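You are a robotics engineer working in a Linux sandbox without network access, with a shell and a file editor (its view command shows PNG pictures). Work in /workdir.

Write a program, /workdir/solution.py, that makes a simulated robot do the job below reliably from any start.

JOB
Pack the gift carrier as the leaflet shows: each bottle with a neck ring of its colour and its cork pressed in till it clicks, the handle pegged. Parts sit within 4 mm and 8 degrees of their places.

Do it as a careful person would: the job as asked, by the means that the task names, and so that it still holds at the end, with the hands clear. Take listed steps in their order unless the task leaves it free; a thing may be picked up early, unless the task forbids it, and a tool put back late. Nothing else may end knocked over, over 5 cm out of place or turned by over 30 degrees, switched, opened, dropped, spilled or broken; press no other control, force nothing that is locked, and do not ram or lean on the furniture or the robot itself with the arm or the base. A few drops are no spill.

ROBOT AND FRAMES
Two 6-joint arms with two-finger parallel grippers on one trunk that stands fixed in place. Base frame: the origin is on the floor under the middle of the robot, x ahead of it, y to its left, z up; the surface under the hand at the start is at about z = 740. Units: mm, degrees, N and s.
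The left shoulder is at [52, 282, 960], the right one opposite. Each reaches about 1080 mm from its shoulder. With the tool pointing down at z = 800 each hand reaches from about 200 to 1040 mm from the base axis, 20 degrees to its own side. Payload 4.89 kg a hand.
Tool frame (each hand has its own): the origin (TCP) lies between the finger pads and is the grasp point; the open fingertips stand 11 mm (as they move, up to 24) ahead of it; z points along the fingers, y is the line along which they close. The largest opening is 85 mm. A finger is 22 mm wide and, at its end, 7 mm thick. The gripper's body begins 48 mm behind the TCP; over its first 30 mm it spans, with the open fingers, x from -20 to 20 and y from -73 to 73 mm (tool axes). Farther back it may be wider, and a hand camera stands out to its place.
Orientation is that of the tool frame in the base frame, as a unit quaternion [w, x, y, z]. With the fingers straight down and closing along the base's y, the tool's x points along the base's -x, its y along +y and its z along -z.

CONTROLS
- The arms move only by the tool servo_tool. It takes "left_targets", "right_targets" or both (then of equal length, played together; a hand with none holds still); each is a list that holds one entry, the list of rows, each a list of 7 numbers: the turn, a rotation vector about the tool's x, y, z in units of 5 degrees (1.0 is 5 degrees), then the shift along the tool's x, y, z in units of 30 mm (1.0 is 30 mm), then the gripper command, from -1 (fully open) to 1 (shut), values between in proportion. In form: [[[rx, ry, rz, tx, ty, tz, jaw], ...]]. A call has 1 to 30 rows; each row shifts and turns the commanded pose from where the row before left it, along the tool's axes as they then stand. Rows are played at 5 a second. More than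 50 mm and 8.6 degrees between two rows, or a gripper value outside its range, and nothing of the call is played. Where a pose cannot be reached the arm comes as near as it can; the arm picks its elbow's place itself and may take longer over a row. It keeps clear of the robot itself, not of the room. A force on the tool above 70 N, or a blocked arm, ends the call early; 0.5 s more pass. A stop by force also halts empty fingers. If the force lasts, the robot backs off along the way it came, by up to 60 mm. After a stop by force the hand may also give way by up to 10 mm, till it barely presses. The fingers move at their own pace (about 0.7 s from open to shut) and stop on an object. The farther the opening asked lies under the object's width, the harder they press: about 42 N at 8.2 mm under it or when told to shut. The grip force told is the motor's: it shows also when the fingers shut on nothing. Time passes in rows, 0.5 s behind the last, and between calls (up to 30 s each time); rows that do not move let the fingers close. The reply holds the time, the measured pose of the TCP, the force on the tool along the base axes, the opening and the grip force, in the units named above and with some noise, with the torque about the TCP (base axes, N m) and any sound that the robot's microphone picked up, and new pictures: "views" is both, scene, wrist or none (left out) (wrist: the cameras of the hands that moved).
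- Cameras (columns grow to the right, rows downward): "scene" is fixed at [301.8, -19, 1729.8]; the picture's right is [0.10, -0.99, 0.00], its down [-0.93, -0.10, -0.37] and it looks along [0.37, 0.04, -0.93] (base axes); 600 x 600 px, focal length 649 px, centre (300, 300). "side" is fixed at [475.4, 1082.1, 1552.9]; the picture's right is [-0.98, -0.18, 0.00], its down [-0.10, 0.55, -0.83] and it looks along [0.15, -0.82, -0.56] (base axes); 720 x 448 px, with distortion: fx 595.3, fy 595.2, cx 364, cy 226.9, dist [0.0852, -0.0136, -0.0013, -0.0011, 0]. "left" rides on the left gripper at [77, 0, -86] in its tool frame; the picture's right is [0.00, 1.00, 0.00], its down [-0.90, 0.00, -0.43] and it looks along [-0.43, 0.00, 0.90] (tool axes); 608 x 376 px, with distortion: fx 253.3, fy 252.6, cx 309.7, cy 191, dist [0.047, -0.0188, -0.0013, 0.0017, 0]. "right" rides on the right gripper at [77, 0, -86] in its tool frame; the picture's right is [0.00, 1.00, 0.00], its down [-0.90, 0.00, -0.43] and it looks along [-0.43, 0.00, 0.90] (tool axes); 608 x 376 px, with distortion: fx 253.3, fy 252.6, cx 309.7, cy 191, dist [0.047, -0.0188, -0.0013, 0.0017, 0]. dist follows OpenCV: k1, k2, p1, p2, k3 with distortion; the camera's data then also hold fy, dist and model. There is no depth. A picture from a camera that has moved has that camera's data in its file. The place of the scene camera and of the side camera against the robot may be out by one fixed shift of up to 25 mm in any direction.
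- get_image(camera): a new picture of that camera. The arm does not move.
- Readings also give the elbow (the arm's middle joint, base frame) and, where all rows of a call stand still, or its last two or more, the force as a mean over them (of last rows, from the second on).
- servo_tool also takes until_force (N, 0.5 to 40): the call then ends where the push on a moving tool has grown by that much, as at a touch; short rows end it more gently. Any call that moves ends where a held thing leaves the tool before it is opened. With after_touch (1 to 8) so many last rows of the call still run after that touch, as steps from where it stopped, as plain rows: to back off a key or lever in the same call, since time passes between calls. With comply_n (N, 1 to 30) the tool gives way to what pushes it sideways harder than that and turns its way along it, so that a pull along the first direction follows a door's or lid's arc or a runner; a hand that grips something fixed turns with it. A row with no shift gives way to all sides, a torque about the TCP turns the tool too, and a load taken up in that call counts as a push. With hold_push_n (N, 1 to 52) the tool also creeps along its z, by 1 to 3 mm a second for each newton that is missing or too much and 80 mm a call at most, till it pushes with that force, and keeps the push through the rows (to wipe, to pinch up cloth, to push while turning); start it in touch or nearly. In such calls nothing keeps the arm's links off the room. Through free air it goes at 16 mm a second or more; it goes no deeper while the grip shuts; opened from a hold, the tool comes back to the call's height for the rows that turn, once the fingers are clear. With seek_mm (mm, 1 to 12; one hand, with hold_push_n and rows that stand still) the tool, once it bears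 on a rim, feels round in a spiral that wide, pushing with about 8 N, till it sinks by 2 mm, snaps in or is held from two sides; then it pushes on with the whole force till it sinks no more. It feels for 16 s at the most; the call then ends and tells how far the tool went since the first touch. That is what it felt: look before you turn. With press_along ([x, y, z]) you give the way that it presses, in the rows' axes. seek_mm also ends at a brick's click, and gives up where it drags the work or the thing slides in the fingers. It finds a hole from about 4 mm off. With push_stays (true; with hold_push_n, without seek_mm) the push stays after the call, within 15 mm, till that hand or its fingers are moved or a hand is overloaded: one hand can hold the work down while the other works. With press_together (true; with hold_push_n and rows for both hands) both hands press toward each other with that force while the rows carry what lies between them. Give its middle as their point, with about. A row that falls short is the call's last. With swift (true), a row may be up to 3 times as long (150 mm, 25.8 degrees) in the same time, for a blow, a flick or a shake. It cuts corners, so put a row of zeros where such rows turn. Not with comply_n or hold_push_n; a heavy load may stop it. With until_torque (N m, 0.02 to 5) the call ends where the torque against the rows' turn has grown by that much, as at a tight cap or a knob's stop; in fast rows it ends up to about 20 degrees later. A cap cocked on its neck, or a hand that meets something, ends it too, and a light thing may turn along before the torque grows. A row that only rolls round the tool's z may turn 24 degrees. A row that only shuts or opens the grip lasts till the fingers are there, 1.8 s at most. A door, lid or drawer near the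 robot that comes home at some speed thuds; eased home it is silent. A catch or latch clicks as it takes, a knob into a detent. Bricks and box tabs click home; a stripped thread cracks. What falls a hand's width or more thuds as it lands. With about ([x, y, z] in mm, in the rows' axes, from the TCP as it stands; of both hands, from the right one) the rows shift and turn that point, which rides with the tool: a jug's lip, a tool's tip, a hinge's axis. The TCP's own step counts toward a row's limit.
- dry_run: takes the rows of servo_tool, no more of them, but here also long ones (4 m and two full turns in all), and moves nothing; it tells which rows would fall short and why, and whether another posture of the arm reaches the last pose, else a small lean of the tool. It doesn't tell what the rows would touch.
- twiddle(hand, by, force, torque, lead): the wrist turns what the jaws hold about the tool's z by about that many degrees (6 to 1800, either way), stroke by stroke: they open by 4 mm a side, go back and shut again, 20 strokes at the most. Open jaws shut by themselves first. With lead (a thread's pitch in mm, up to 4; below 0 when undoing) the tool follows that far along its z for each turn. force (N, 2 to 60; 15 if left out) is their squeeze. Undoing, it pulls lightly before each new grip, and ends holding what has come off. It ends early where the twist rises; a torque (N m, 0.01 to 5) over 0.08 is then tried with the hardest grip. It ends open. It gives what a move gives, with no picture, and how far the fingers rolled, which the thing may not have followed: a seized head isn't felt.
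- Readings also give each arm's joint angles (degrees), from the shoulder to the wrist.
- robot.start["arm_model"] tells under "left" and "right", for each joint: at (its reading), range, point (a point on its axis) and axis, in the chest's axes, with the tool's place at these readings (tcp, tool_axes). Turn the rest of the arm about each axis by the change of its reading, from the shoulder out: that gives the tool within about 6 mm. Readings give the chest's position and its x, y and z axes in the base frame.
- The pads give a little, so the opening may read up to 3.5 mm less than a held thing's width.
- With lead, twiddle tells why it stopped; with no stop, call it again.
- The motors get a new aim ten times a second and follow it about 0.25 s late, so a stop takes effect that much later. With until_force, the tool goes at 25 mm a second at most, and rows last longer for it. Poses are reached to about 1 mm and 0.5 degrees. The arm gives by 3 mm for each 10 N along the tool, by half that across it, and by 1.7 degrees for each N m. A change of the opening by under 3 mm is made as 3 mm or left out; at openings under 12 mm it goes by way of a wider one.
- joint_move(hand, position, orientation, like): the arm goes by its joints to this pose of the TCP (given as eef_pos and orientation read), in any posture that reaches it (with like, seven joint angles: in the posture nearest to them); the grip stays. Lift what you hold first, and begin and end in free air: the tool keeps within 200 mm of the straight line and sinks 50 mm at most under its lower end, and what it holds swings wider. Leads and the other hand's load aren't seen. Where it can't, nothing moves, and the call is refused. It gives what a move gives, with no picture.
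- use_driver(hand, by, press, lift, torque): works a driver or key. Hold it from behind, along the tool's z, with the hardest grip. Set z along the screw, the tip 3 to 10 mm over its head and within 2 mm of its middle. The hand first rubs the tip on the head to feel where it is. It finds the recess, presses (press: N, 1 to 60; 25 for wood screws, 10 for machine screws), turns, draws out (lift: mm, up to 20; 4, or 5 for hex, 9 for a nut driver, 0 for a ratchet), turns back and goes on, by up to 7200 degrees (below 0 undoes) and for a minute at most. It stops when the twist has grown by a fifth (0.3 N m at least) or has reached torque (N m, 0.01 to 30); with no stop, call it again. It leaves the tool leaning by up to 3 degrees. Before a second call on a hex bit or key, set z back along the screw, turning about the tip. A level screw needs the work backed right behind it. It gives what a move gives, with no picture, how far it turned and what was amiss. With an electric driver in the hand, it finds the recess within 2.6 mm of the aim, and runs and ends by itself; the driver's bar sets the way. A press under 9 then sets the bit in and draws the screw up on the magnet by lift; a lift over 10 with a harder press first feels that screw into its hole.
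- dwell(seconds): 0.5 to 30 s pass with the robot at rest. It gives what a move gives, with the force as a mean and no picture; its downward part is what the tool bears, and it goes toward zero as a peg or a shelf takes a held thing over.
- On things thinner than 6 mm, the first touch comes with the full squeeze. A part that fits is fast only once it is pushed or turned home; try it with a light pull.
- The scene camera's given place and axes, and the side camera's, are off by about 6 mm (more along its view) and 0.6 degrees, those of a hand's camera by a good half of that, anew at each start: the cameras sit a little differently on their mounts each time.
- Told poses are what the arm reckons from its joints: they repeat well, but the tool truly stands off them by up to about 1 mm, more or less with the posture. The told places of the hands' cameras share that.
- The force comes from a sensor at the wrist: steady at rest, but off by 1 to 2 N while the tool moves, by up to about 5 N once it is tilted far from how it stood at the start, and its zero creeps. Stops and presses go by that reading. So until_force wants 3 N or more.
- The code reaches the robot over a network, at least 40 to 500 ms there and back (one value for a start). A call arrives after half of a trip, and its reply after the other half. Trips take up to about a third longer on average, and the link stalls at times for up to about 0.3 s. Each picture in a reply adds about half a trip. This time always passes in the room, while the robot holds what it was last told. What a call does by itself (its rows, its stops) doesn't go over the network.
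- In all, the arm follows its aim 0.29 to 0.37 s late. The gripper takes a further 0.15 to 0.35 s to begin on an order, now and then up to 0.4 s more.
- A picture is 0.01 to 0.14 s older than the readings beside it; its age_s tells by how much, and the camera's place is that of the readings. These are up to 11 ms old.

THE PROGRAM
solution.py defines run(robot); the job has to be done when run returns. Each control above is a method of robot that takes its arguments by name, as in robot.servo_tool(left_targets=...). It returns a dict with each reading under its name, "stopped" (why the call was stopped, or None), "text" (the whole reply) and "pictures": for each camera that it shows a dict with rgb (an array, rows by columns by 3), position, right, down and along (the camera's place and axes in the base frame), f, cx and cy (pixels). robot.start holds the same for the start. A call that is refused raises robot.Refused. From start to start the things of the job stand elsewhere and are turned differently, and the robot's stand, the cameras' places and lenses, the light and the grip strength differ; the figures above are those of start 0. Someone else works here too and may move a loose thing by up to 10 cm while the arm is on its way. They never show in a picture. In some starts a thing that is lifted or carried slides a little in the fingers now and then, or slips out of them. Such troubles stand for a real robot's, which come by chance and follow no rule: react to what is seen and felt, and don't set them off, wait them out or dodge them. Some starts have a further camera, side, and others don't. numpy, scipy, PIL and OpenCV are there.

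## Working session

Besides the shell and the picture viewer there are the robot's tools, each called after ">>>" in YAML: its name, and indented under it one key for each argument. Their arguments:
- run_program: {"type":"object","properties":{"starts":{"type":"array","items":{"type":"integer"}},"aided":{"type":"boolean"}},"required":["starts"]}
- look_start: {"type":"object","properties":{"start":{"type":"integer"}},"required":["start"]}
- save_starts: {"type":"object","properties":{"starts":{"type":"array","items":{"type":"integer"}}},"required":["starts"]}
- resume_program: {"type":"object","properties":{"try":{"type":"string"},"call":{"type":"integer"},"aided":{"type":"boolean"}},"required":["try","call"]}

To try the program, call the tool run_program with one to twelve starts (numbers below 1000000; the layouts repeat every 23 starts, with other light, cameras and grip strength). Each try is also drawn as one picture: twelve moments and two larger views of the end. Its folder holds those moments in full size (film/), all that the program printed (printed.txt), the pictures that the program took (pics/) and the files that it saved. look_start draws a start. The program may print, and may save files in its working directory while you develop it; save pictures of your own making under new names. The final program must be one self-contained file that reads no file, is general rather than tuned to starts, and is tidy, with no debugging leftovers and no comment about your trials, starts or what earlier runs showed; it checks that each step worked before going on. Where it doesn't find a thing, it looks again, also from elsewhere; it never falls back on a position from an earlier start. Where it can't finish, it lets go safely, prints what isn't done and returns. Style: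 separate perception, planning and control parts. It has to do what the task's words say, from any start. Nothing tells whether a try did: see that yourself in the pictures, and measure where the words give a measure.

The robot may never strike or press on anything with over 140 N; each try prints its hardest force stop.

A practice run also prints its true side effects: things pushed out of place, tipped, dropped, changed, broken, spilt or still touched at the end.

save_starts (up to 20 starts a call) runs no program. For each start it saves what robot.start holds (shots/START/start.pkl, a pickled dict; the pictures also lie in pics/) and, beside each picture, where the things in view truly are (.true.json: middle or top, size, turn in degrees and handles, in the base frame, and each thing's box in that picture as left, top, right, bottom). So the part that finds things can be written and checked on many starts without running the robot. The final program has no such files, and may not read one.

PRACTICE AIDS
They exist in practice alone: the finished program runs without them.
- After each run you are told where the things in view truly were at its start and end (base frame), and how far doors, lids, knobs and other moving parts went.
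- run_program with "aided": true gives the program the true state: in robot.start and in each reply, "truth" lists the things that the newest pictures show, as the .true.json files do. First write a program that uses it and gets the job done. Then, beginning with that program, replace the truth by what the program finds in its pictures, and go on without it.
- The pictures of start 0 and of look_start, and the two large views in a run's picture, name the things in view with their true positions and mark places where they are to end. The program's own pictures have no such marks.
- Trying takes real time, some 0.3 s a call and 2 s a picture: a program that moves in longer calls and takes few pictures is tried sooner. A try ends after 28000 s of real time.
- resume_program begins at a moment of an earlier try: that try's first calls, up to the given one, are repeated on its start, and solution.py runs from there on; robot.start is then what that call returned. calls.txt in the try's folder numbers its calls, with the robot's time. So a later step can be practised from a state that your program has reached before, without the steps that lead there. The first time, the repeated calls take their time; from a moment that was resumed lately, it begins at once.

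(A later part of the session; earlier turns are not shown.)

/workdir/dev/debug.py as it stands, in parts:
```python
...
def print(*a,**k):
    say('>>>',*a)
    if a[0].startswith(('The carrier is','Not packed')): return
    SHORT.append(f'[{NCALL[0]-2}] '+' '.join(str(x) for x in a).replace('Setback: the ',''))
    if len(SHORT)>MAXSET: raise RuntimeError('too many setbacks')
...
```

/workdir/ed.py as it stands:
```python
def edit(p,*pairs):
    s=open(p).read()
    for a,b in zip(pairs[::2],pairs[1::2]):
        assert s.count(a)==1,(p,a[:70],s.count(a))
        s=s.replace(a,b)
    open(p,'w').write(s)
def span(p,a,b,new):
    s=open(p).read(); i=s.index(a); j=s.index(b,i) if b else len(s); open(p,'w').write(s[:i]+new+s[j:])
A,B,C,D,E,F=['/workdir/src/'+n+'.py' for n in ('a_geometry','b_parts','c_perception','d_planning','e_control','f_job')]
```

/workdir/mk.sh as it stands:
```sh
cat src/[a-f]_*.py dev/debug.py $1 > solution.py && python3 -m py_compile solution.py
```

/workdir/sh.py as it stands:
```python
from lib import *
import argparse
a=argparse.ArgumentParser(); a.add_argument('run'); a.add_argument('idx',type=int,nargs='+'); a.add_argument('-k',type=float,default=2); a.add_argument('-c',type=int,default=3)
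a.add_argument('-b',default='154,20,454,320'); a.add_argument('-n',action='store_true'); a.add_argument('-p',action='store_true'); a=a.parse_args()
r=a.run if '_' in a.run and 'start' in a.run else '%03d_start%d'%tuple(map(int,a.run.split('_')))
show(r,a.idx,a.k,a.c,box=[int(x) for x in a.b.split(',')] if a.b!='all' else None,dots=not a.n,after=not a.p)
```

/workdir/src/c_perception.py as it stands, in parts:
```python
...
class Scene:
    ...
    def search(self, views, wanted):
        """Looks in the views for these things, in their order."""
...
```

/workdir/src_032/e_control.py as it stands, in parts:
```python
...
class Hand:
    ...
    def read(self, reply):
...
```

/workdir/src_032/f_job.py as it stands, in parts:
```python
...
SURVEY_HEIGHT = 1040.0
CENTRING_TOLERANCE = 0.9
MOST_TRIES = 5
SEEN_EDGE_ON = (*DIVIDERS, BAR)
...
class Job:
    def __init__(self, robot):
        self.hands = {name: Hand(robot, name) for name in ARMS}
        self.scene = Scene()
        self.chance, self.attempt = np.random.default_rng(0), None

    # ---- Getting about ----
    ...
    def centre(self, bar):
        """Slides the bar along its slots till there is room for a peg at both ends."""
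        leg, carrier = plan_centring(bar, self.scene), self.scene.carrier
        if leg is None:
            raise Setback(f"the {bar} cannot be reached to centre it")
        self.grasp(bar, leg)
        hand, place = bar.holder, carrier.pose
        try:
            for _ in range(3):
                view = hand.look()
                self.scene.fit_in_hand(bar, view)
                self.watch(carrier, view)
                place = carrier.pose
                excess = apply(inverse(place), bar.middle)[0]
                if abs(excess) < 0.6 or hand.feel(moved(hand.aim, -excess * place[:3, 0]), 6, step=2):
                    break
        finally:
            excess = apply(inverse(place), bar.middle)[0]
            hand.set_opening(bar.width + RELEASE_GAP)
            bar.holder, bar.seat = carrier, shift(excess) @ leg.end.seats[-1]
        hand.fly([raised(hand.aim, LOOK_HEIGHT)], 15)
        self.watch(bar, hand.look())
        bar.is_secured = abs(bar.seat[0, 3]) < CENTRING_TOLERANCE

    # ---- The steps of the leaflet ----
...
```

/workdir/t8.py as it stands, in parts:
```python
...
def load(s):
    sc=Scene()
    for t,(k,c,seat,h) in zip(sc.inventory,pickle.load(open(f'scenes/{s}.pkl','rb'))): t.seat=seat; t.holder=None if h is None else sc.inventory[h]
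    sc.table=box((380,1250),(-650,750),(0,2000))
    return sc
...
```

```bash
cd /workdir; python3 - <<'EOF'
import glob,re
for f in sorted(glob.glob('runs/0[23]*/log.txt')):
    if f[5:8] not in ('025','027','030','032','034'): continue
    T=open(f).read()
    if 'TAKE handle bar' not in T: continue
    T=T[T.index('TAKE handle bar'):]; T=T.split('TAKE peg')[0]
    s=''
    for l in T.split('\n'):
        if 'LEAVE' in l: s+=' | '+('' if 'carrier' in l else 'table ')
        if 'push ok' in l: s+='.'
        if 'push BLOCKED' in l: s+='X'
        if l.startswith('CENTRE'): s+=' C'
        if 'Setback' in l and 'through' not in l: s+='('+l[17:45]+')'
    print(f[5:17],re.search(r'(left|right) c[\d.]+ \S+',T)[0],s)
EOF
```

```text
025_start100 left c6.8 +60/106>+60/88 (left hand was stopped on its)(handle bar has slipped out o) | ....... C
025_start101 left c5.2 -20/-89>-20/-92  | ....... C C
025_start103 right c4.0 -20/-89>-20/133  | ....... C
025_start104 right c4.0 -20/-27>-20/80  | X | ....... C
025_start105 right c7.4 +60/-92>+60/171  | ....... C
025_start107 right c4.5 -20/93>-20/99  | ....... C
025_start108 right c6.1 +40/153>+40/-99  | ....... C
025_start109 right c4.0 -20/87>-20/96  | ....... C C
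027_start110 right c6.6 +50/-94>+50/-94  | X | X....... C
027_start111 left c4.7 -20/-93>-20/-1  | ....... C
027_start112 left c4.0 -20/-169>-20/-83  | .....X | ....... C
027_start113 right c4.1 -20/90>-20/65 (right hand was stopped on it)(handle bar has slipped out o)(handle bar cannot be reached)(handle bar cannot be reached)(handle bar cannot be reached)(handle bar cannot be reached)(handle bar cannot be reached)(handle bar cannot be reached)(handle bar cannot be reached)((f"the {thing} cannot be rea)(k: the handle bar cannot be )(ck: {setback}."))
027_start114 right c9.0 -20/-64>-20/37  | ....... C
027_start115 left c5.9 +0/17>+0/88  | ....... C
027_start116 right c4.0 -20/13>-20/89  | ....... C
027_start117 right c7.0 +60/-99>+60/-84  | ....... C
027_start118 right c6.8 +60/-102>+60/-101  | ....... C
027_start119 right c4.3 -20/94>-20/90  | ....... C C C
030_start120 right c10.9 +60/-94>+60/-76  | ....... C C
030_start121 right c4.0 -20/102>-20/91  | ....... C C
030_start122 right c6.0 -20/74>-20/22  | ....... C
030_start123 left c5.9 +40/106>+40/88  | ....... C
030_start124 left c5.2 -20/-89>-20/-91  | ....... C C
030_start125 right c4.7 -20/93>-20/-1  | ....... C C
030_start127 right c4.0 -20/-27>-20/80  | ....... C
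030_start128 left c6.2 -20/-92>-20/-9  | X | ....... C
030_start129 left c4.0 -20/-75>-20/-41  | ....... C
032_start130 right c4.5 -20/93>-20/99  | ....... C
032_start131 left c6.1 -30/-27>-30/-99  | ....... C C C C C C
032_start132 right c4.0 -20/87>-20/95  | ....... C
032_start133 right c6.6 +50/-94>+50/-92 (right hand was stopped on it)(handle bar has slipped out o) | (handle bar has slid in the f) | ....... C C
032_start134 left c4.7 -20/-93>-20/-1  | ....... C
032_start135 left c4.0 -20/-169>-20/-84  | X | .....X.. C
032_start136 right c4.1 -20/90>-20/65  | ....... C
032_start138 left c6.2 +0/17>-0/88  | ....... C C C
032_start139 right c4.0 -20/13>-20/89  | ....... C
034_start140 right c7.1 +60/-99>+60/-83  | ....... C
034_start141 left c5.6 -20/-102>-20/-101  | ....... C
034_start142 right c4.3 -20/93>-20/89  | .....X | .....XX.. C C
034_start143 right c10.9 +60/-94>+60/-75  | ....... C
034_start144 right c4.0 -20/102>-20/90  | ....... C
034_start145 right c5.9 -30/74>-30/21  | (handle bar has slid in the f) | ....... C
034_start146 left c5.9 +40/106>+40/88  | ....... C
034_start147 left c5.3 -20/-89>-20/-91  | .....X | XX......X(carrier has moved.) | .....X.. C C
034_start148 right c4.7 -20/93>-20/-3  | X | ....... C
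034_start149 right c4.0 -20/91>-20/133  | ....... C
```

```bash
cd /workdir; for r in 032_start131 032_start138; do echo == $r; awk '/^CENTRE/{f=1} /TAKE peg/{f=0} f' runs/$r/log.txt | grep -v "carrier ok" | cut -c1-130; done
```

```text
== 032_start131
CENTRE call 456
    v106 handle bar ok [-0.6 -0.6 -0.3 -0.   0.  -0.1] e0.67 
    v107 handle bar ok [ 0.  -0.3 -0.1 -0.   0.  -0.1] e0.64 
    feel 466 free [-0.2 -0.4 -0.3] F [0.1 1.7 0.6] M [-240   10    0]
    open 0 16.0 grip 35.2 F [0.  1.5 0.5]
    v108 hand  [ 0.1  0.   0.   0.  -0.1  0. ] e0.62 alt 0.73 [-2.5  2.6 -1. ] w 16.0 F [-0.   1.5  0.5] 
    feel 469 free [ 0.1  0.3 -0.3] F [ 0.5  0.4 -0.2] M [-60  60   0]
    v109 hand  [ 0.3  0.1  0.   0.  -0.   0. ] e0.52 alt 0.68 [-1.4  1.4  0.9] w 16.0 F [ 0.2  0.3 -0.2] 
    feel 471 free [ 0.2  1.  -0.3] F [ 0.1  0.5 -0.1] M [-70  10 -10]
    v110 hand  [ 0.  0.  0.  0.  0. -0.] e0.51 alt 0.67 [-1.7  1.5  0.9] w 16.0 F [ 0.2  0.4 -0.3] 
    v111 handle bar ok [ 0.1  1.  -0.3 -0.   0.  -0.1] e0.61 
  centred [  2.    0.  152.2  -0.    0.   -0.1]
CENTRE call 475
    v112 handle bar ok [ 0.6  0.3 -0.2  0.  -0.  -0.2] e0.62 
    v113 handle bar ok [-0.1 -0.5 -0.2  0.  -0.  -0.1] e0.68 
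    feel 485 free [-0.3 -0.1  0.1] F [-0.4 -0.4  0.6] M [ 50 -60   0]
    open 0 16.0 grip 34.7 F [-0.5 -0.3  0.8]
    v114 hand  [ 0.1 -0.   0.   0.   0.  -0.1] e0.57 alt 0.61 [-0.3  1.4  1. ] w 16.0 F [-0.5 -0.3  0.8] 
    feel 488 free [-0.2  0.3  0.3] F [-0.1 -0.5  0.8] M [ 30 -20  10]
    v115 hand  [ 0.  0.  0.  0.  0. -0.] e0.55 alt 0.57 [-0.3  1.   0.7] w 16.0 F [ 0.1 -0.4  0.5] 
    v116 handle bar ok [ 0.3  0.9 -0.   0.  -0.  -0.1] e0.62 
  centred [  1.4   0.1 152.2  -0.   -0.   -0.2]
CENTRE call 492
    v117 handle bar ok [-0.3 -0.8 -0.1  0.   0.  -0.1] e0.65 
    v118 handle bar ok [-0.2 -0.1 -0.1  0.  -0.  -0.1] e0.66 
    feel 501 free [-0.4 -0.3  0.4] F [-1.2 -0.4 -0.3] M [  50 -170    0]
    open 0 16.0 grip 34.3 F [-0.8  0.1 -0.1]
    v119 hand  [ 0. -0.  0.  0.  0. -0.] e0.58 alt 0.62 [-0.4  1.3  0.9] w 16.0 F [-0.8  0.3  0. ] 
    v120 handle bar ok [ 0.4  1.   0.1  0.  -0.  -0.2] e0.64 
  centred [  1.4   0.1 152.3  -0.   -0.   -0.2]
CENTRE call 506
    v121 handle bar ok [-0.2 -0.  -0.1  0.  -0.  -0.1] e0.69 
    v122 handle bar ok [-0.1 -0.2 -0.1  0.  -0.  -0. ] e0.69 
    feel 515 free [ 0.3 -0.7 -0.4] F [-0.7 -0.7  0.4] M [  70 -100  -10]
    open 0 16.0 grip 34.7 F [-0.8 -0.6  0.4]
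    v123 hand  [-0.6 -0.   0.   0.  -0.  -0.1] e0.51 alt 0.59 [-1.1  1.8  1.1] w 16.0 F [-0.8 -0.5  0.4] 
    v124 handle bar ok [ 0.2  0.5  0.   0.   0.  -0.2] e0.67 
  centred [  1.4  -0.2 152.3   0.   -0.   -0.1]
CENTRE call 520
    v125 handle bar ok [ 0.4  0.1 -0.   0.  -0.  -0. ] e0.68 
    v126 handle bar ok [-0.5 -0.8 -0.1  0.  -0.  -0. ] e0.68 
    feel 528 free [-0.1 -0.6  0.7] F [-0.4  0.7  0.3] M [-110  -60    0]
    open 0 16.0 grip 34.7 F [-0.7  0.8  0.6]
    v127 hand  [-0.   0.   0.   0.  -0.  -0.1] e0.60 alt 0.63 [-0.2  0.9  0.5] w 16.0 F [-0.9  0.9  0.7] 
    v128 handle bar ok [ 0.5  0.6 -0.1  0.   0.  -0.1] e0.66 
  centred [  1.4  -0.2 152.3   0.   -0.   -0.1]
CENTRE call 533
    v129 handle bar ok [-0.1  0.   0.   0.  -0.  -0. ] e0.68 
    v130 handle bar ok [-0.  -0.1 -0.1 -0.  -0.  -0. ] e0.67 
    feel 542 free [-0.  -0.5  0.3] F [-0.1  0.5 -0.1] M [-70 -20  20]
    open 0 16.0 grip 34.7 F [-0.   0.5 -0.1]
    v131 hand  [-0.7  0.   0.   0.  -0.  -0.1] e0.57 alt 0.62 [-1.2  1.3  1. ] w 16.0 F [ 0.3  0.5 -0.1] 
    feel 545 free [-0.1 -0.8 -0. ] F [ 0.3  0.3 -0.2] M [-20  10  10]
    v132 hand  [-0.   0.1  0.   0.   0.  -0. ] e0.58 alt 0.60 [-0.4  1.   0.9] w 16.0 F [ 0.1  0.6 -0.2] 
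    v133 handle bar ok [ 0.2 -0.4 -0.1  0.   0.  -0.1] e0.65 
  centred [ -0.4  -0.2 152.2   0.   -0.   -0.1]
== 032_start138
CENTRE call 475
    v111 handle bar ok [-0.1  0.5 -0.2  0.  -0.  -0.1] e0.74 
    v112 handle bar ok [-0.  -0.2 -0.2  0.  -0.  -0. ] e0.74 
    feel 485 free [-0.1 -0.  -0.1] F [-0.4  0.9 -0.3] M [-110  -60   10]
    open 0 16.0 grip 43.8 F [-0.5  0.8 -0.2]
    v113 hand  [-0.3 -0.1  0.  -0.  -0.1 -0.1] e0.74 alt 0.74 [-0.2 -0.1 -0.5] w 16.0 F [-0.6  0.9 -0.2] 
    feel 488 free [-0.2  0.4 -0.2] F [ 0.4  1.4 -0.6] M [-150 -100   50]
    v114 hand  [ 0. -0.  0. -0. -0.  0.] e0.51 alt 0.52 [-0.   0.5  0.2] w 16.0 F [ 0.2  1.  -0.6] 
    v115 handle bar ok [-0.9  1.1 -0.1  0.  -0.  -0.1] e0.64 
  centred [ -1.3  -0.6 152.3   0.    0.   -0. ]
CENTRE call 492
    v116 handle bar ok [ 0.1  0.2 -0.2  0.   0.  -0. ] e0.65 
    v117 handle bar ok [-0.2 -0.3 -0.1  0.   0.   0. ] e0.64 
    feel 501 free [-0.3  0.4  0.5] F [0.1 0.8 0.3] M [-150   10   10]
    open 0 16.0 grip 43.4 F [0.3 0.8 0.7]
    v118 hand  [-0.1 -0.   0.1 -0.  -0.   0. ] e0.44 alt 0.55 [-1.4  1.8  0.7] w 16.0 F [0.4 0.8 0.9] 
    feel 504 free [-0.2  0.4  0.8] F [-0.1  0.6  0.9] M [-130  -60  -30]
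    v119 hand  [ 0. -0.  0. -0. -0.  0.] e0.42 alt 0.52 [-1.4  2.1  1.1] w 16.0 F [0.  0.4 0.6] 
    v120 handle bar ok [-0.5 -0.9 -0.1 -0.  -0.  -0. ] e0.64 
  centred [  0.9  -0.5 152.3   0.   -0.   -0. ]
CENTRE call 508
    v121 handle bar ok [ 0.   0.5 -0.1 -0.   0.   0.1] e0.62 
    v122 handle bar ok [-0.1 -0.  -0.1 -0.   0.   0. ] e0.65 
    feel 518 free [ 0.5  0.5 -0.5] F [-0.5 -0.1 -0.4] M [-10 -50  30]
    open 0 16.0 grip 44.1 F [-0.5  0.1 -0.3]
    v123 hand  [-0.   0.1  0.1  0.  -0.1  0. ] e0.52 alt 0.53 [-0.1  0.9  0.1] w 16.0 F [-0.6  0.  -0.3] 
    v124 handle bar ok [-0.6 -0.2 -0.  -0.   0.   0.1] e0.68 
  centred [  0.6  -0.5 152.2   0.   -0.    0. ]
```

```bash
cd /workdir; python3 - <<'EOF'
from ed import *
edit(F,'CENTRING_TOLERANCE = 0.9\n','CENTRING_TOLERANCE, CENTRING_LENIENCE = 0.9, 0.25\n',
'''        self.chance, self.attempt = np.random.default_rng(0), None
''','''        self.chance, self.attempt, self.centrings = np.random.default_rng(0), None, 0
''',
'''        """Slides the bar along its slots till there is room for a peg at both ends."""
''','''        """Slides the bar along its slots till there is room for a peg at both ends.

        Two views may differ by a millimetre, so each repeat is judged a little more leniently.
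        """
''',
'''        bar.is_secured = abs(bar.seat[0, 3]) < CENTRING_TOLERANCE
''','''        bar.is_secured = abs(bar.seat[0, 3]) < CENTRING_TOLERANCE + CENTRING_LENIENCE * self.centrings
        self.centrings += 1
''')
EOF
sh mk.sh; rm -rf src_035; cp -r src src_035
```

```text
(no output)
```

>>> run_program:
  starts: [150,151,152,153,154,155,156,157,158,159]

```text
start 150: the program ran to its end; ended at 1265 s after 547 calls; force stops 0; side effects: none; picture: runs/035_start150/film.png
truly, at the start (base frame, mm): bottle carrier middle [774.0, 89.0, 828.0], turned -100.0 degrees; slotted divider middle [588.0, 235.0, 772.0], turned -75.0 degrees; slotted divider middle [630.0, 246.0, 772.0], turned -75.0 degrees; small sloe gin bottle middle [776.0, 268.0, 800.0], turned 88.0 degrees; neck ring middle [550.0, -54.0, 746.0], turned -77.0 degrees; small sloe gin bottle middle [795.0, 382.0, 800.0], turned 79.0 degrees; neck ring middle [622.0, -71.0, 746.0], turned -156.0 degrees; small elderflower bottle middle [612.0, 112.0, 800.0], turned 27.0 degrees; neck ring middle [583.0, 40.0, 746.0], turned 39.0 degrees; small elderflower bottle middle [889.0, 82.0, 800.0], turned 39.0 degrees; neck ring middle [471.0, -60.0, 746.0], turned 40.0 degrees; handle bar middle [967.0, -162.0, 746.0], turned -27.0 degrees; brass peg middle [877.0, 7.0, 754.0], turned 178.0 degrees; brass peg middle [642.0, -129.0, 754.0], turned 141.0 degrees; cork stopper middle [499.0, 109.0, 753.0], turned -87.0 degrees; cork stopper middle [693.0, 204.0, 753.0], turned 80.0 degrees
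truly, at the end (base frame, mm): bottle carrier middle [775.0, 88.0, 828.0], turned -99.0 degrees; slotted divider middle [775.0, 88.0, 774.0], turned -99.0 degrees; slotted divider middle [776.0, 88.0, 774.0], turned 171.0 degrees; small sloe gin bottle middle [747.0, 69.0, 808.0], turned -161.0 degrees; neck ring middle [804.0, 109.0, 844.0], turned 96.0 degrees; small sloe gin bottle middle [805.0, 109.0, 808.0], turned -158.0 degrees; neck ring middle [747.0, 69.0, 844.0], turned -75.0 degrees; small elderflower bottle middle [797.0, 60.0, 808.0], turned 94.0 degrees; neck ring middle [796.0, 59.0, 844.0], turned -60.0 degrees; small elderflower bottle middle [756.0, 117.0, 808.0], turned 165.0 degrees; neck ring middle [756.0, 117.0, 844.0], turned 91.0 degrees; handle bar middle [775.0, 88.0, 898.0], turned 80.0 degrees; brass peg middle [787.0, 153.0, 903.0], turned -57.0 degrees; brass peg middle [764.0, 23.0, 903.0], turned -154.0 degrees; cork stopper middle [805.0, 109.0, 868.0], turned 99.0 degrees; cork stopper middle [756.0, 117.0, 868.0], turned -19.0 degrees
[135] red bottle has slid in the fingers. [237] red ring has slid in the fingers. | packed 17 home 17

start 151: the program ran to its end; ended at 1338 s after 552 calls; force stops 0; side effects: none; picture: runs/035_start151/film.png
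truly, at the start (base frame, mm): 
truly, at the end (base frame, mm): bottle carrier middle [939.0, 172.0, 828.0], turned -9.0 degrees; slotted divider middle [939.0, 172.0, 774.0], turned 171.0 degrees; slotted divider middle [939.0, 172.0, 774.0], turned 81.0 degrees; small sloe gin bottle middle [962.0, 142.0, 808.0], turned -142.0 degrees; neck ring middle [963.0, 142.0, 844.0], turned -70.0 degrees; small sloe gin bottle middle [917.0, 199.0, 808.0], turned -65.0 degrees; neck ring middle [917.0, 199.0, 844.0], turned -140.0 degrees; small elderflower bottle middle [970.0, 192.0, 808.0], turned -51.0 degrees; neck ring middle [910.0, 152.0, 844.0], turned 84.0 degrees; small elderflower bottle middle [909.0, 152.0, 808.0], turned -176.0 degrees; neck ring middle [971.0, 193.0, 844.0], turned 95.0 degrees; handle bar middle [938.0, 173.0, 898.0], turned -9.0 degrees; brass peg middle [1003.0, 162.0, 903.0], turned 136.0 degrees; brass peg middle [872.0, 183.0, 903.0], turned 113.0 degrees; cork stopper middle [917.0, 199.0, 868.0], turned 69.0 degrees; cork stopper middle [970.0, 192.0, 868.0], turned 80.0 degrees
[157] yellow bottle has slid in the fingers. [232] red ring is not where it was. | packed 17 home 17

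start 152: the program ran to its end; ended at 1256 s after 532 calls; force stops 0; side effects: none; picture: runs/035_start152/film.png
truly, at the start (base frame, mm): 
truly, at the end (base frame, mm): bottle carrier middle [766.0, 50.0, 828.0], turned 139.0 degrees; slotted divider middle [766.0, 50.0, 774.0], turned 139.0 degrees; slotted divider middle [766.0, 50.0, 774.0], turned -131.0 degrees; small sloe gin bottle middle [767.0, 15.0, 808.0], turned -92.0 degrees; neck ring middle [763.0, 84.0, 844.0], turned 55.0 degrees; small sloe gin bottle middle [764.0, 84.0, 808.0], turned -13.0 degrees; neck ring middle [767.0, 15.0, 844.0], turned 143.0 degrees; small elderflower bottle middle [731.0, 48.0, 808.0], turned 96.0 degrees; neck ring middle [802.0, 54.0, 844.0], turned -146.0 degrees; small elderflower bottle middle [802.0, 54.0, 808.0], turned 74.0 degrees; neck ring middle [732.0, 48.0, 844.0], turned -161.0 degrees; handle bar middle [766.0, 50.0, 898.0], turned -41.0 degrees; brass peg middle [716.0, 94.0, 903.0], turned 162.0 degrees; brass peg middle [816.0, 8.0, 903.0], turned 41.0 degrees; cork stopper middle [802.0, 54.0, 868.0], turned 154.0 degrees; cork stopper middle [767.0, 15.0, 868.0], turned -60.0 degrees
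 | packed 17 home 17

start 153: the program ran to its end; ended at 1272 s after 515 calls; force stops 0; side effects: none; picture: runs/035_start153/film.png
truly, at the start (base frame, mm): 
truly, at the end (base frame, mm): bottle carrier middle [828.0, 108.0, 828.0], turned -83.0 degrees; slotted divider middle [828.0, 108.0, 774.0], turned -83.0 degrees; slotted divider middle [829.0, 108.0, 774.0], turned 7.0 degrees; small sloe gin bottle middle [850.0, 135.0, 808.0], turned 142.0 degrees; neck ring middle [806.0, 81.0, 844.0], turned -20.0 degrees; small sloe gin bottle middle [806.0, 82.0, 808.0], turned -176.0 degrees; neck ring middle [850.0, 135.0, 844.0], turned 117.0 degrees; small elderflower bottle middle [857.0, 87.0, 808.0], turned 100.0 degrees; neck ring middle [857.0, 86.0, 844.0], turned 16.0 degrees; small elderflower bottle middle [801.0, 129.0, 808.0], turned 132.0 degrees; neck ring middle [802.0, 129.0, 844.0], turned 44.0 degrees; handle bar middle [828.0, 108.0, 898.0], turned 97.0 degrees; brass peg middle [836.0, 43.0, 903.0], turned -66.0 degrees; brass peg middle [820.0, 173.0, 903.0], turned 68.0 degrees; cork stopper middle [806.0, 82.0, 868.0], turned 89.0 degrees; cork stopper middle [850.0, 135.0, 868.0], turned -38.0 degrees
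 | packed 17 home 17

start 154: the program ran to its end; ended at 1285 s after 512 calls; force stops 0; side effects: none; picture: runs/035_start154/film.png
truly, at the start (base frame, mm): bottle carrier middle [844.0, 222.0, 828.0], turned -99.0 degrees; slotted divider middle [815.0, 385.0, 772.0], turned -83.0 degrees; slotted divider middle [858.0, 391.0, 772.0], turned -83.0 degrees; small sloe gin bottle middle [547.0, 262.0, 800.0], turned -139.0 degrees; neck ring middle [633.0, 96.0, 746.0], turned 89.0 degrees; small sloe gin bottle middle [956.0, 327.0, 800.0], turned -166.0 degrees; neck ring middle [680.0, 195.0, 746.0], turned 136.0 degrees; small elderflower bottle middle [978.0, 180.0, 800.0], turned -178.0 degrees; neck ring middle [692.0, -20.0, 746.0], turned -159.0 degrees; small elderflower bottle middle [622.0, 445.0, 800.0], turned 144.0 degrees; neck ring middle [745.0, 345.0, 746.0], turned 5.0 degrees; handle bar middle [964.0, -25.0, 746.0], turned 153.0 degrees; brass peg middle [911.0, 126.0, 754.0], turned 165.0 degrees; brass peg middle [726.0, 25.0, 754.0], turned -75.0 degrees; cork stopper middle [716.0, 123.0, 753.0], turned -180.0 degrees; cork stopper middle [954.0, 110.0, 753.0], turned 40.0 degrees
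truly, at the end (base frame, mm): bottle carrier middle [844.0, 223.0, 828.0], turned -99.0 degrees; slotted divider middle [844.0, 223.0, 774.0], turned 81.0 degrees; slotted divider middle [843.0, 224.0, 774.0], turned -9.0 degrees; small sloe gin bottle middle [874.0, 243.0, 808.0], turned -29.0 degrees; neck ring middle [875.0, 243.0, 844.0], turned -40.0 degrees; small sloe gin bottle middle [816.0, 201.0, 808.0], turned 140.0 degrees; neck ring middle [816.0, 201.0, 844.0], turned 171.0 degrees; small elderflower bottle middle [866.0, 193.0, 808.0], turned 143.0 degrees; neck ring middle [866.0, 193.0, 844.0], turned -49.0 degrees; small elderflower bottle middle [823.0, 253.0, 808.0], turned -15.0 degrees; neck ring middle [824.0, 252.0, 844.0], turned 146.0 degrees; handle bar middle [844.0, 223.0, 898.0], turned -99.0 degrees; brass peg middle [853.0, 289.0, 903.0], turned -114.0 degrees; brass peg middle [834.0, 158.0, 903.0], turned -8.0 degrees; cork stopper middle [866.0, 193.0, 868.0], turned -174.0 degrees; cork stopper middle [816.0, 201.0, 868.0], turned -75.0 degrees
 | packed 17 home 17

start 155: the program ran to its end; ended at 1287 s after 531 calls; force stops 0; side effects: none; picture: runs/035_start155/film.png
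truly, at the start (base frame, mm): 
truly, at the end (base frame, mm): bottle carrier middle [726.0, 158.0, 828.0], turned -84.0 degrees; slotted divider middle [726.0, 158.0, 774.0], turned -84.0 degrees; slotted divider middle [726.0, 158.0, 774.0], turned -174.0 degrees; small sloe gin bottle middle [703.0, 131.0, 808.0], turned -157.0 degrees; neck ring middle [750.0, 184.0, 844.0], turned 115.0 degrees; small sloe gin bottle middle [749.0, 184.0, 808.0], turned 5.0 degrees; neck ring middle [703.0, 131.0, 844.0], turned 35.0 degrees; small elderflower bottle middle [699.0, 180.0, 808.0], turned -171.0 degrees; neck ring middle [755.0, 135.0, 844.0], turned -38.0 degrees; small elderflower bottle middle [754.0, 136.0, 808.0], turned 76.0 degrees; neck ring middle [699.0, 179.0, 844.0], turned 151.0 degrees; handle bar middle [726.0, 158.0, 898.0], turned -84.0 degrees; brass peg middle [719.0, 223.0, 903.0], turned -29.0 degrees; brass peg middle [733.0, 93.0, 903.0], turned -126.0 degrees; cork stopper middle [703.0, 131.0, 868.0], turned -77.0 degrees; cork stopper middle [749.0, 184.0, 868.0], turned -153.0 degrees
 | packed 17 home 17

start 156: the program ran to its end; ended at 1178 s after 518 calls; force stops 0; side effects: none; picture: runs/035_start156/film.png
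truly, at the start (base frame, mm): 
truly, at the end (base frame, mm): bottle carrier middle [824.0, 228.0, 828.0], turned -92.0 degrees; slotted divider middle [824.0, 228.0, 774.0], turned -92.0 degrees; slotted divider middle [823.0, 228.0, 774.0], turned 178.0 degrees; small sloe gin bottle middle [797.0, 202.0, 808.0], turned -69.0 degrees; neck ring middle [850.0, 250.0, 844.0], turned -95.0 degrees; small sloe gin bottle middle [850.0, 251.0, 808.0], turned -35.0 degrees; neck ring middle [797.0, 201.0, 844.0], turned -157.0 degrees; small elderflower bottle middle [799.0, 252.0, 808.0], turned 156.0 degrees; neck ring middle [799.0, 252.0, 844.0], turned -122.0 degrees; small elderflower bottle middle [848.0, 201.0, 808.0], turned -129.0 degrees; neck ring middle [848.0, 202.0, 844.0], turned 5.0 degrees; handle bar middle [824.0, 226.0, 898.0], turned -92.0 degrees; brass peg middle [826.0, 293.0, 903.0], turned -81.0 degrees; brass peg middle [821.0, 160.0, 903.0], turned -48.0 degrees; cork stopper middle [850.0, 251.0, 868.0], turned -5.0 degrees; cork stopper middle [797.0, 202.0, 868.0], turned -117.0 degrees
 | packed 17 home 17

start 157: the program ran to its end; ended at 2348 s after 602 calls; force stops 0; side effects: none; picture: runs/035_start157/film.png
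truly, at the start (base frame, mm): 
truly, at the end (base frame, mm): bottle carrier middle [796.0, 177.0, 828.0], turned 179.0 degrees; slotted divider middle [798.0, 176.0, 774.0], turned -163.0 degrees; slotted divider middle [798.0, 331.0, 772.0], turned -90.0 degrees; small sloe gin bottle middle [584.0, 385.0, 800.0], turned -55.0 degrees; neck ring middle [797.0, -153.0, 746.0], turned -102.0 degrees; small sloe gin bottle middle [760.0, 508.0, 800.0], turned 1.0 degrees; neck ring middle [534.0, 259.0, 746.0], turned 24.0 degrees; small elderflower bottle middle [990.0, 287.0, 800.0], turned 141.0 degrees; neck ring middle [593.0, -104.0, 746.0], turned -98.0 degrees; small elderflower bottle middle [888.0, 447.0, 800.0], turned -104.0 degrees; neck ring middle [585.0, 112.0, 746.0], turned 137.0 degrees; handle bar middle [922.0, 151.0, 746.0], turned -93.0 degrees; brass peg middle [693.0, 245.0, 754.0], turned 119.0 degrees; brass peg middle [603.0, -45.0, 754.0], turned 0.0 degrees; cork stopper middle [682.0, 104.0, 753.0], turned 0.0 degrees; cork stopper middle [674.0, 334.0, 753.0], turned -146.0 degrees
[114] slot-up divider met something on the way to its place. [114] slot-up divider has slipped out of the fingers. [178] slot-up divider cannot be reached. [238] slot-up divider cannot be reached. [298] slot-up divider cannot be reached. [361] slot-up divider cannot be reached. [421] slot-up divider cannot be reached. [481] slot-up divider cannot be reached. [541] slot-up divider cannot be reached. [601] slot-up divider cannot be reached. RuntimeError('too many setbacks') | packed 0 home 0

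start 158: the program ran to its end; ended at 1137 s after 509 calls; force stops 0; side effects: none; picture: runs/035_start158/film.png
truly, at the start (base frame, mm): 
truly, at the end (base frame, mm): bottle carrier middle [795.0, 168.0, 828.0], turned 96.0 degrees; slotted divider middle [795.0, 168.0, 774.0], turned 96.0 degrees; slotted divider middle [795.0, 168.0, 774.0], turned -173.0 degrees; small sloe gin bottle middle [774.0, 139.0, 808.0], turned 168.0 degrees; neck ring middle [774.0, 139.0, 844.0], turned -36.0 degrees; small sloe gin bottle middle [819.0, 195.0, 808.0], turned 136.0 degrees; neck ring middle [818.0, 195.0, 844.0], turned -62.0 degrees; small elderflower bottle middle [768.0, 189.0, 808.0], turned 21.0 degrees; neck ring middle [768.0, 190.0, 844.0], turned 174.0 degrees; small elderflower bottle middle [825.0, 145.0, 808.0], turned -112.0 degrees; neck ring middle [825.0, 145.0, 844.0], turned 145.0 degrees; handle bar middle [796.0, 167.0, 898.0], turned 96.0 degrees; brass peg middle [804.0, 101.0, 903.0], turned 172.0 degrees; brass peg middle [789.0, 233.0, 903.0], turned 160.0 degrees; cork stopper middle [819.0, 195.0, 868.0], turned -168.0 degrees; cork stopper middle [768.0, 189.0, 868.0], turned -160.0 degrees
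 | packed 17 home 17

start 159: the program ran to its end; ended at 1247 s after 516 calls; force stops 0; side effects: none; picture: runs/035_start159/film.png
truly, at the start (base frame, mm): bottle carrier middle [826.0, 67.0, 828.0], turned -115.0 degrees; slotted divider middle [634.0, 209.0, 772.0], turned -79.0 degrees; slotted divider middle [677.0, 217.0, 772.0], turned -79.0 degrees; small sloe gin bottle middle [591.0, 110.0, 800.0], turned -82.0 degrees; neck ring middle [664.0, 346.0, 746.0], turned 163.0 degrees; small sloe gin bottle middle [905.0, 313.0, 800.0], turned 25.0 degrees; neck ring middle [922.0, -173.0, 746.0], turned -48.0 degrees; small elderflower bottle middle [639.0, 26.0, 800.0], turned 16.0 degrees; neck ring middle [770.0, -305.0, 746.0], turned -27.0 degrees; small elderflower bottle middle [851.0, 207.0, 800.0], turned 145.0 degrees; neck ring middle [968.0, -90.0, 746.0], turned 6.0 degrees; handle bar middle [855.0, -149.0, 746.0], turned 90.0 degrees; brass peg middle [958.0, 45.0, 754.0], turned 97.0 degrees; brass peg middle [601.0, -119.0, 754.0], turned -26.0 degrees; cork stopper middle [506.0, 139.0, 753.0], turned -125.0 degrees; cork stopper middle [622.0, -171.0, 753.0], turned 80.0 degrees
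truly, at the end (base frame, mm): bottle carrier middle [827.0, 68.0, 828.0], turned -115.0 degrees; slotted divider middle [827.0, 68.0, 774.0], turned 65.0 degrees; slotted divider middle [827.0, 67.0, 774.0], turned 155.0 degrees; small sloe gin bottle middle [861.0, 82.0, 808.0], turned -167.0 degrees; neck ring middle [794.0, 55.0, 844.0], turned 19.0 degrees; small sloe gin bottle middle [794.0, 55.0, 808.0], turned -135.0 degrees; neck ring middle [861.0, 81.0, 844.0], turned 63.0 degrees; small elderflower bottle middle [839.0, 34.0, 808.0], turned 97.0 degrees; neck ring middle [838.0, 34.0, 844.0], turned 20.0 degrees; small elderflower bottle middle [813.0, 100.0, 808.0], turned 121.0 degrees; neck ring middle [813.0, 101.0, 844.0], turned 9.0 degrees; handle bar middle [827.0, 68.0, 898.0], turned 66.0 degrees; brass peg middle [854.0, 128.0, 903.0], turned 122.0 degrees; brass peg middle [799.0, 8.0, 903.0], turned -170.0 degrees; cork stopper middle [813.0, 100.0, 868.0], turned -29.0 degrees; cork stopper middle [839.0, 34.0, 868.0], turned -125.0 degrees
 | packed 17 home 17
```

```bash
cd /workdir; diff -rq src src_035; head -70 runs/035_start157/log.txt | cut -c1-200
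```

```text
  search 14 ['leaflet', 'rack', 'red bottle', 'red bottle', 'yellow bottle', 'yellow bottle', 'handle bar', 'red ring', 'red ring', 'yellow ring', 'yellow ring', 'cork', 'cork', 'cork', 'cork', 'peg',
  search 14 ['leaflet', 'red bottle', 'red bottle']
  search 3 ['leaflet', 'red bottle', 'red bottle', 'yellow bottle']
  search 6 ['leaflet', 'red bottle', 'red bottle', 'yellow bottle']
  search 9 ['leaflet', 'red bottle', 'red bottle', 'yellow bottle']
  search 12 ['leaflet', 'red bottle', 'red bottle']
  search 14 ['leaflet', 'red bottle', 'red bottle']
  search 3 ['leaflet', ('red bottle', [760.0, 507.0, 800.0], np.float64(1.0)), 'red bottle']
  search 6 ['leaflet', 'red bottle']
  search 9 ['leaflet', 'red bottle']
  search 12 ['leaflet', 'red bottle']
  search 14 ['leaflet', 'red bottle']
TAKE slot-up divider [754.4 331.1 744.5] call 93 t353 left c3.7 +0/90>-0/-1 tip [-16.9   0.   44.5]
    v42 rack ok [-0.5 -0.1  0.1  0.  -0.  -0.5] e0.64 c0.63 
    v42 slot-up divider ok [-0.7 -0.   0.   0.  -0.  -0.5] e0.78 
    v43 rack ok [ 0.4  0.6  0.1 -0.  -0.   0.2] e0.69 c0.82 
    v43 slot-up divider ok [0.3 0.2 0.1 0.  0.2 0.1] e0.76 
    feel 101 free [-0.5  0.2  0.6] F [-0.1 -0.1  0.6] M [ 10   0 -10]
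    open 0 4.8 grip 38.3 F [-0.2 -0.4  0.7]
    v44 aside  e0.69 [-0.7 -1.5 -0.3] e0.71 [-0.6 -1.5 -0.4] 
  LEAVE [796.7 177.3 747.1] on carrier call 109
    v46 hand  [ 0.1 -0.1  0.   0.1  0.  -0. ] e0.77 alt 0.86 [-0.6  1.8 -0.8] w 4.8 F [-0.4 -0.4  0.4] 
    v46 carrier ok [-0.3  0.   0.1  0.   0.   0.1] e0.76 c0.75 
      ! 114 stopped in row 8 (left hand): the held thing left the tool; the commanded pose is now the measured one | heard: thud 
    feel 114 HIT [ 0.1 -0.3 58.7] F [0.  0.  0.3] M [  0 -10 -10]
>>> Setback: the slot-up divider met something on the way to its place.
>>> Setback: the slot-up divider has slipped out of the fingers.
  search 3 ['leaflet', 'red bottle', ('slot-up divider', [1126.0, 109.0, 743.0], np.float64(-0.0))]
  search 6 ['leaflet', ('red bottle', [583.0, 383.0, 800.0], np.float64(1.0))]
  search 9 ['leaflet']
  search 12 ['leaflet']
  search 14 ['leaflet']
  search 3 ['leaflet', 'red bottle']
  search 6 ['leaflet', 'red bottle', 'yellow bottle']
  search 9 ['leaflet', 'red bottle', 'yellow bottle']
  search 12 ['leaflet', 'red bottle', 'yellow bottle']
  search 14 ['leaflet', 'red bottle', 'yellow bottle']
>>> Setback: the slot-up divider cannot be reached.
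  search 3 ['leaflet', 'red bottle', 'yellow bottle']
  search 6 ['leaflet', 'red bottle', 'yellow bottle']
  search 9 ['leaflet', 'red bottle', ('yellow bottle', [888.0, 448.0, 800.0], np.float64(1.0))]
  search 12 ['leaflet', 'red bottle']
  search 14 ['leaflet', 'red bottle']
  search 3 ['leaflet', 'red bottle']
  search 6 ['leaflet', 'red bottle']
  search 9 ['leaflet', 'red bottle']
  search 12 ['leaflet', 'red bottle']
  search 14 ['leaflet', 'red bottle']
>>> Setback: the slot-up divider cannot be reached.
  search 3 ['leaflet', 'red bottle', ('slot-up divider', [1127.0, 102.0, 743.0], np.float64(0.0))]
  search 6 ['leaflet', 'red bottle']
  search 9 ['leaflet', 'red bottle']
  search 12 ['leaflet', 'red bottle']
  search 14 ['leaflet', 'red bottle']
  search 3 ['leaflet', 'red bottle']
  search 6 ['leaflet', 'red bottle']
  search 9 ['leaflet', 'red bottle']
  search 12 ['leaflet', 'red bottle']
  search 14 ['leaflet', 'red bottle']
>>> Setback: the slot-up divider cannot be reached.
  search 3 ['leaflet', 'red bottle', ('slot-up divider', [1127.0, 103.0, 742.0], np.float64(0.0))]
  search 6 ['leaflet', 'red bottle']
  search 9 ['leaflet', 'red bottle']
  search 12 ['leaflet', 'red bottle']
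  search 14 ['leaflet', 'red bottle']
  search 3 ['leaflet', 'red bottle']
  search 6 ['leaflet', 'red bottle']
  search 9 ['leaflet', 'red bottle']
  search 12 ['leaflet', 'red bottle']
  search 14 ['leaflet', 'red bottle']
```

```bash
cd /workdir; cat runs/035_start157/calls.txt | sed -n '30,135p' | cut -c1-110 | awk 'NR%4==0'
```

```text
33 108.7 s servo_tool
37 115.7 s servo_tool
41 136.5 s servo_tool
45 163.3 s servo_tool
49 172.2 s servo_tool
53 195.6 s servo_tool
57 205.8 s servo_tool
61 234.4 s servo_tool
65 256.6 s servo_tool
69 273.8 s servo_tool
73 282.8 s servo_tool
77 298.7 s servo_tool
81 309.6 s servo_tool
85 327.1 s servo_tool
89 335.9 s servo_tool
93 352.8 s servo_tool
97 375.3 s servo_tool
101 382.2 s servo_tool
105 392.4 s servo_tool
109 400.5 s servo_tool
113 410.5 s servo_tool
117 420.2 s servo_tool
121 429.4 s servo_tool
125 450.1 s servo_tool
129 471.6 s servo_tool
133 482.9 s servo_tool
```

```bash
cd /workdir; export OMP_NUM_THREADS=1; python3 sh.py 35_157 0 1 2 3 4 5 7 9 11 -c 3 -k 0.9 -b all -n; python3 - <<'EOF'
import pickle
L,_=pickle.load(open('runs/031_start128/log.pkl','rb'))
for i in range(18,24): print(i,L[i]['hand'],L[i]['tool'][:3,3].round(),[u for u in L[i]['truth'] if 'divider' in u['name'] and u['centre'][0]>900])
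EOF
```

```text
18 left [922. 189. 996.] [{'name': 'slotted divider', 'centre': [942.0, 171.0, 956.0], 'size': [95.0, 5.0, 52.0], 'yaw': 136.0, 'tilt': 5, 'foot_top_z': [926.0, 986.0]}]
19 left [ 850.  271. 1040.] [{'name': 'slotted divider', 'centre': [939.0, 177.0, 771.0], 'size': [95.0, 5.0, 52.0], 'yaw': 138.0, 'tilt': 30, 'foot_top_z': [748.0, 795.0]}]
20 left [ 780.  230. 1040.] [{'name': 'slotted divider', 'centre': [939.0, 177.0, 771.0], 'size': [95.0, 5.0, 52.0], 'yaw': 138.0, 'tilt': 30, 'foot_top_z': [748.0, 795.0]}]
21 left [ 780.   70. 1041.] [{'name': 'slotted divider', 'centre': [939.0, 177.0, 771.0], 'size': [95.0, 5.0, 52.0], 'yaw': 138.0, 'tilt': 30, 'foot_top_z': [748.0, 795.0]}]
22 right [ 780.  -70. 1038.] [{'name': 'slotted divider', 'centre': [939.0, 177.0, 771.0], 'size': [95.0, 5.0, 52.0], 'yaw': 138.0, 'tilt': 30, 'foot_top_z': [748.0, 795.0]}]
23 left [ 720.  400. 1040.] [{'name': 'slotted divider', 'centre': [939.0, 177.0, 771.0], 'size': [95.0, 5.0, 52.0], 'yaw': 138.0, 'tilt': 30, 'foot_top_z': [748.0, 795.0]}]
```

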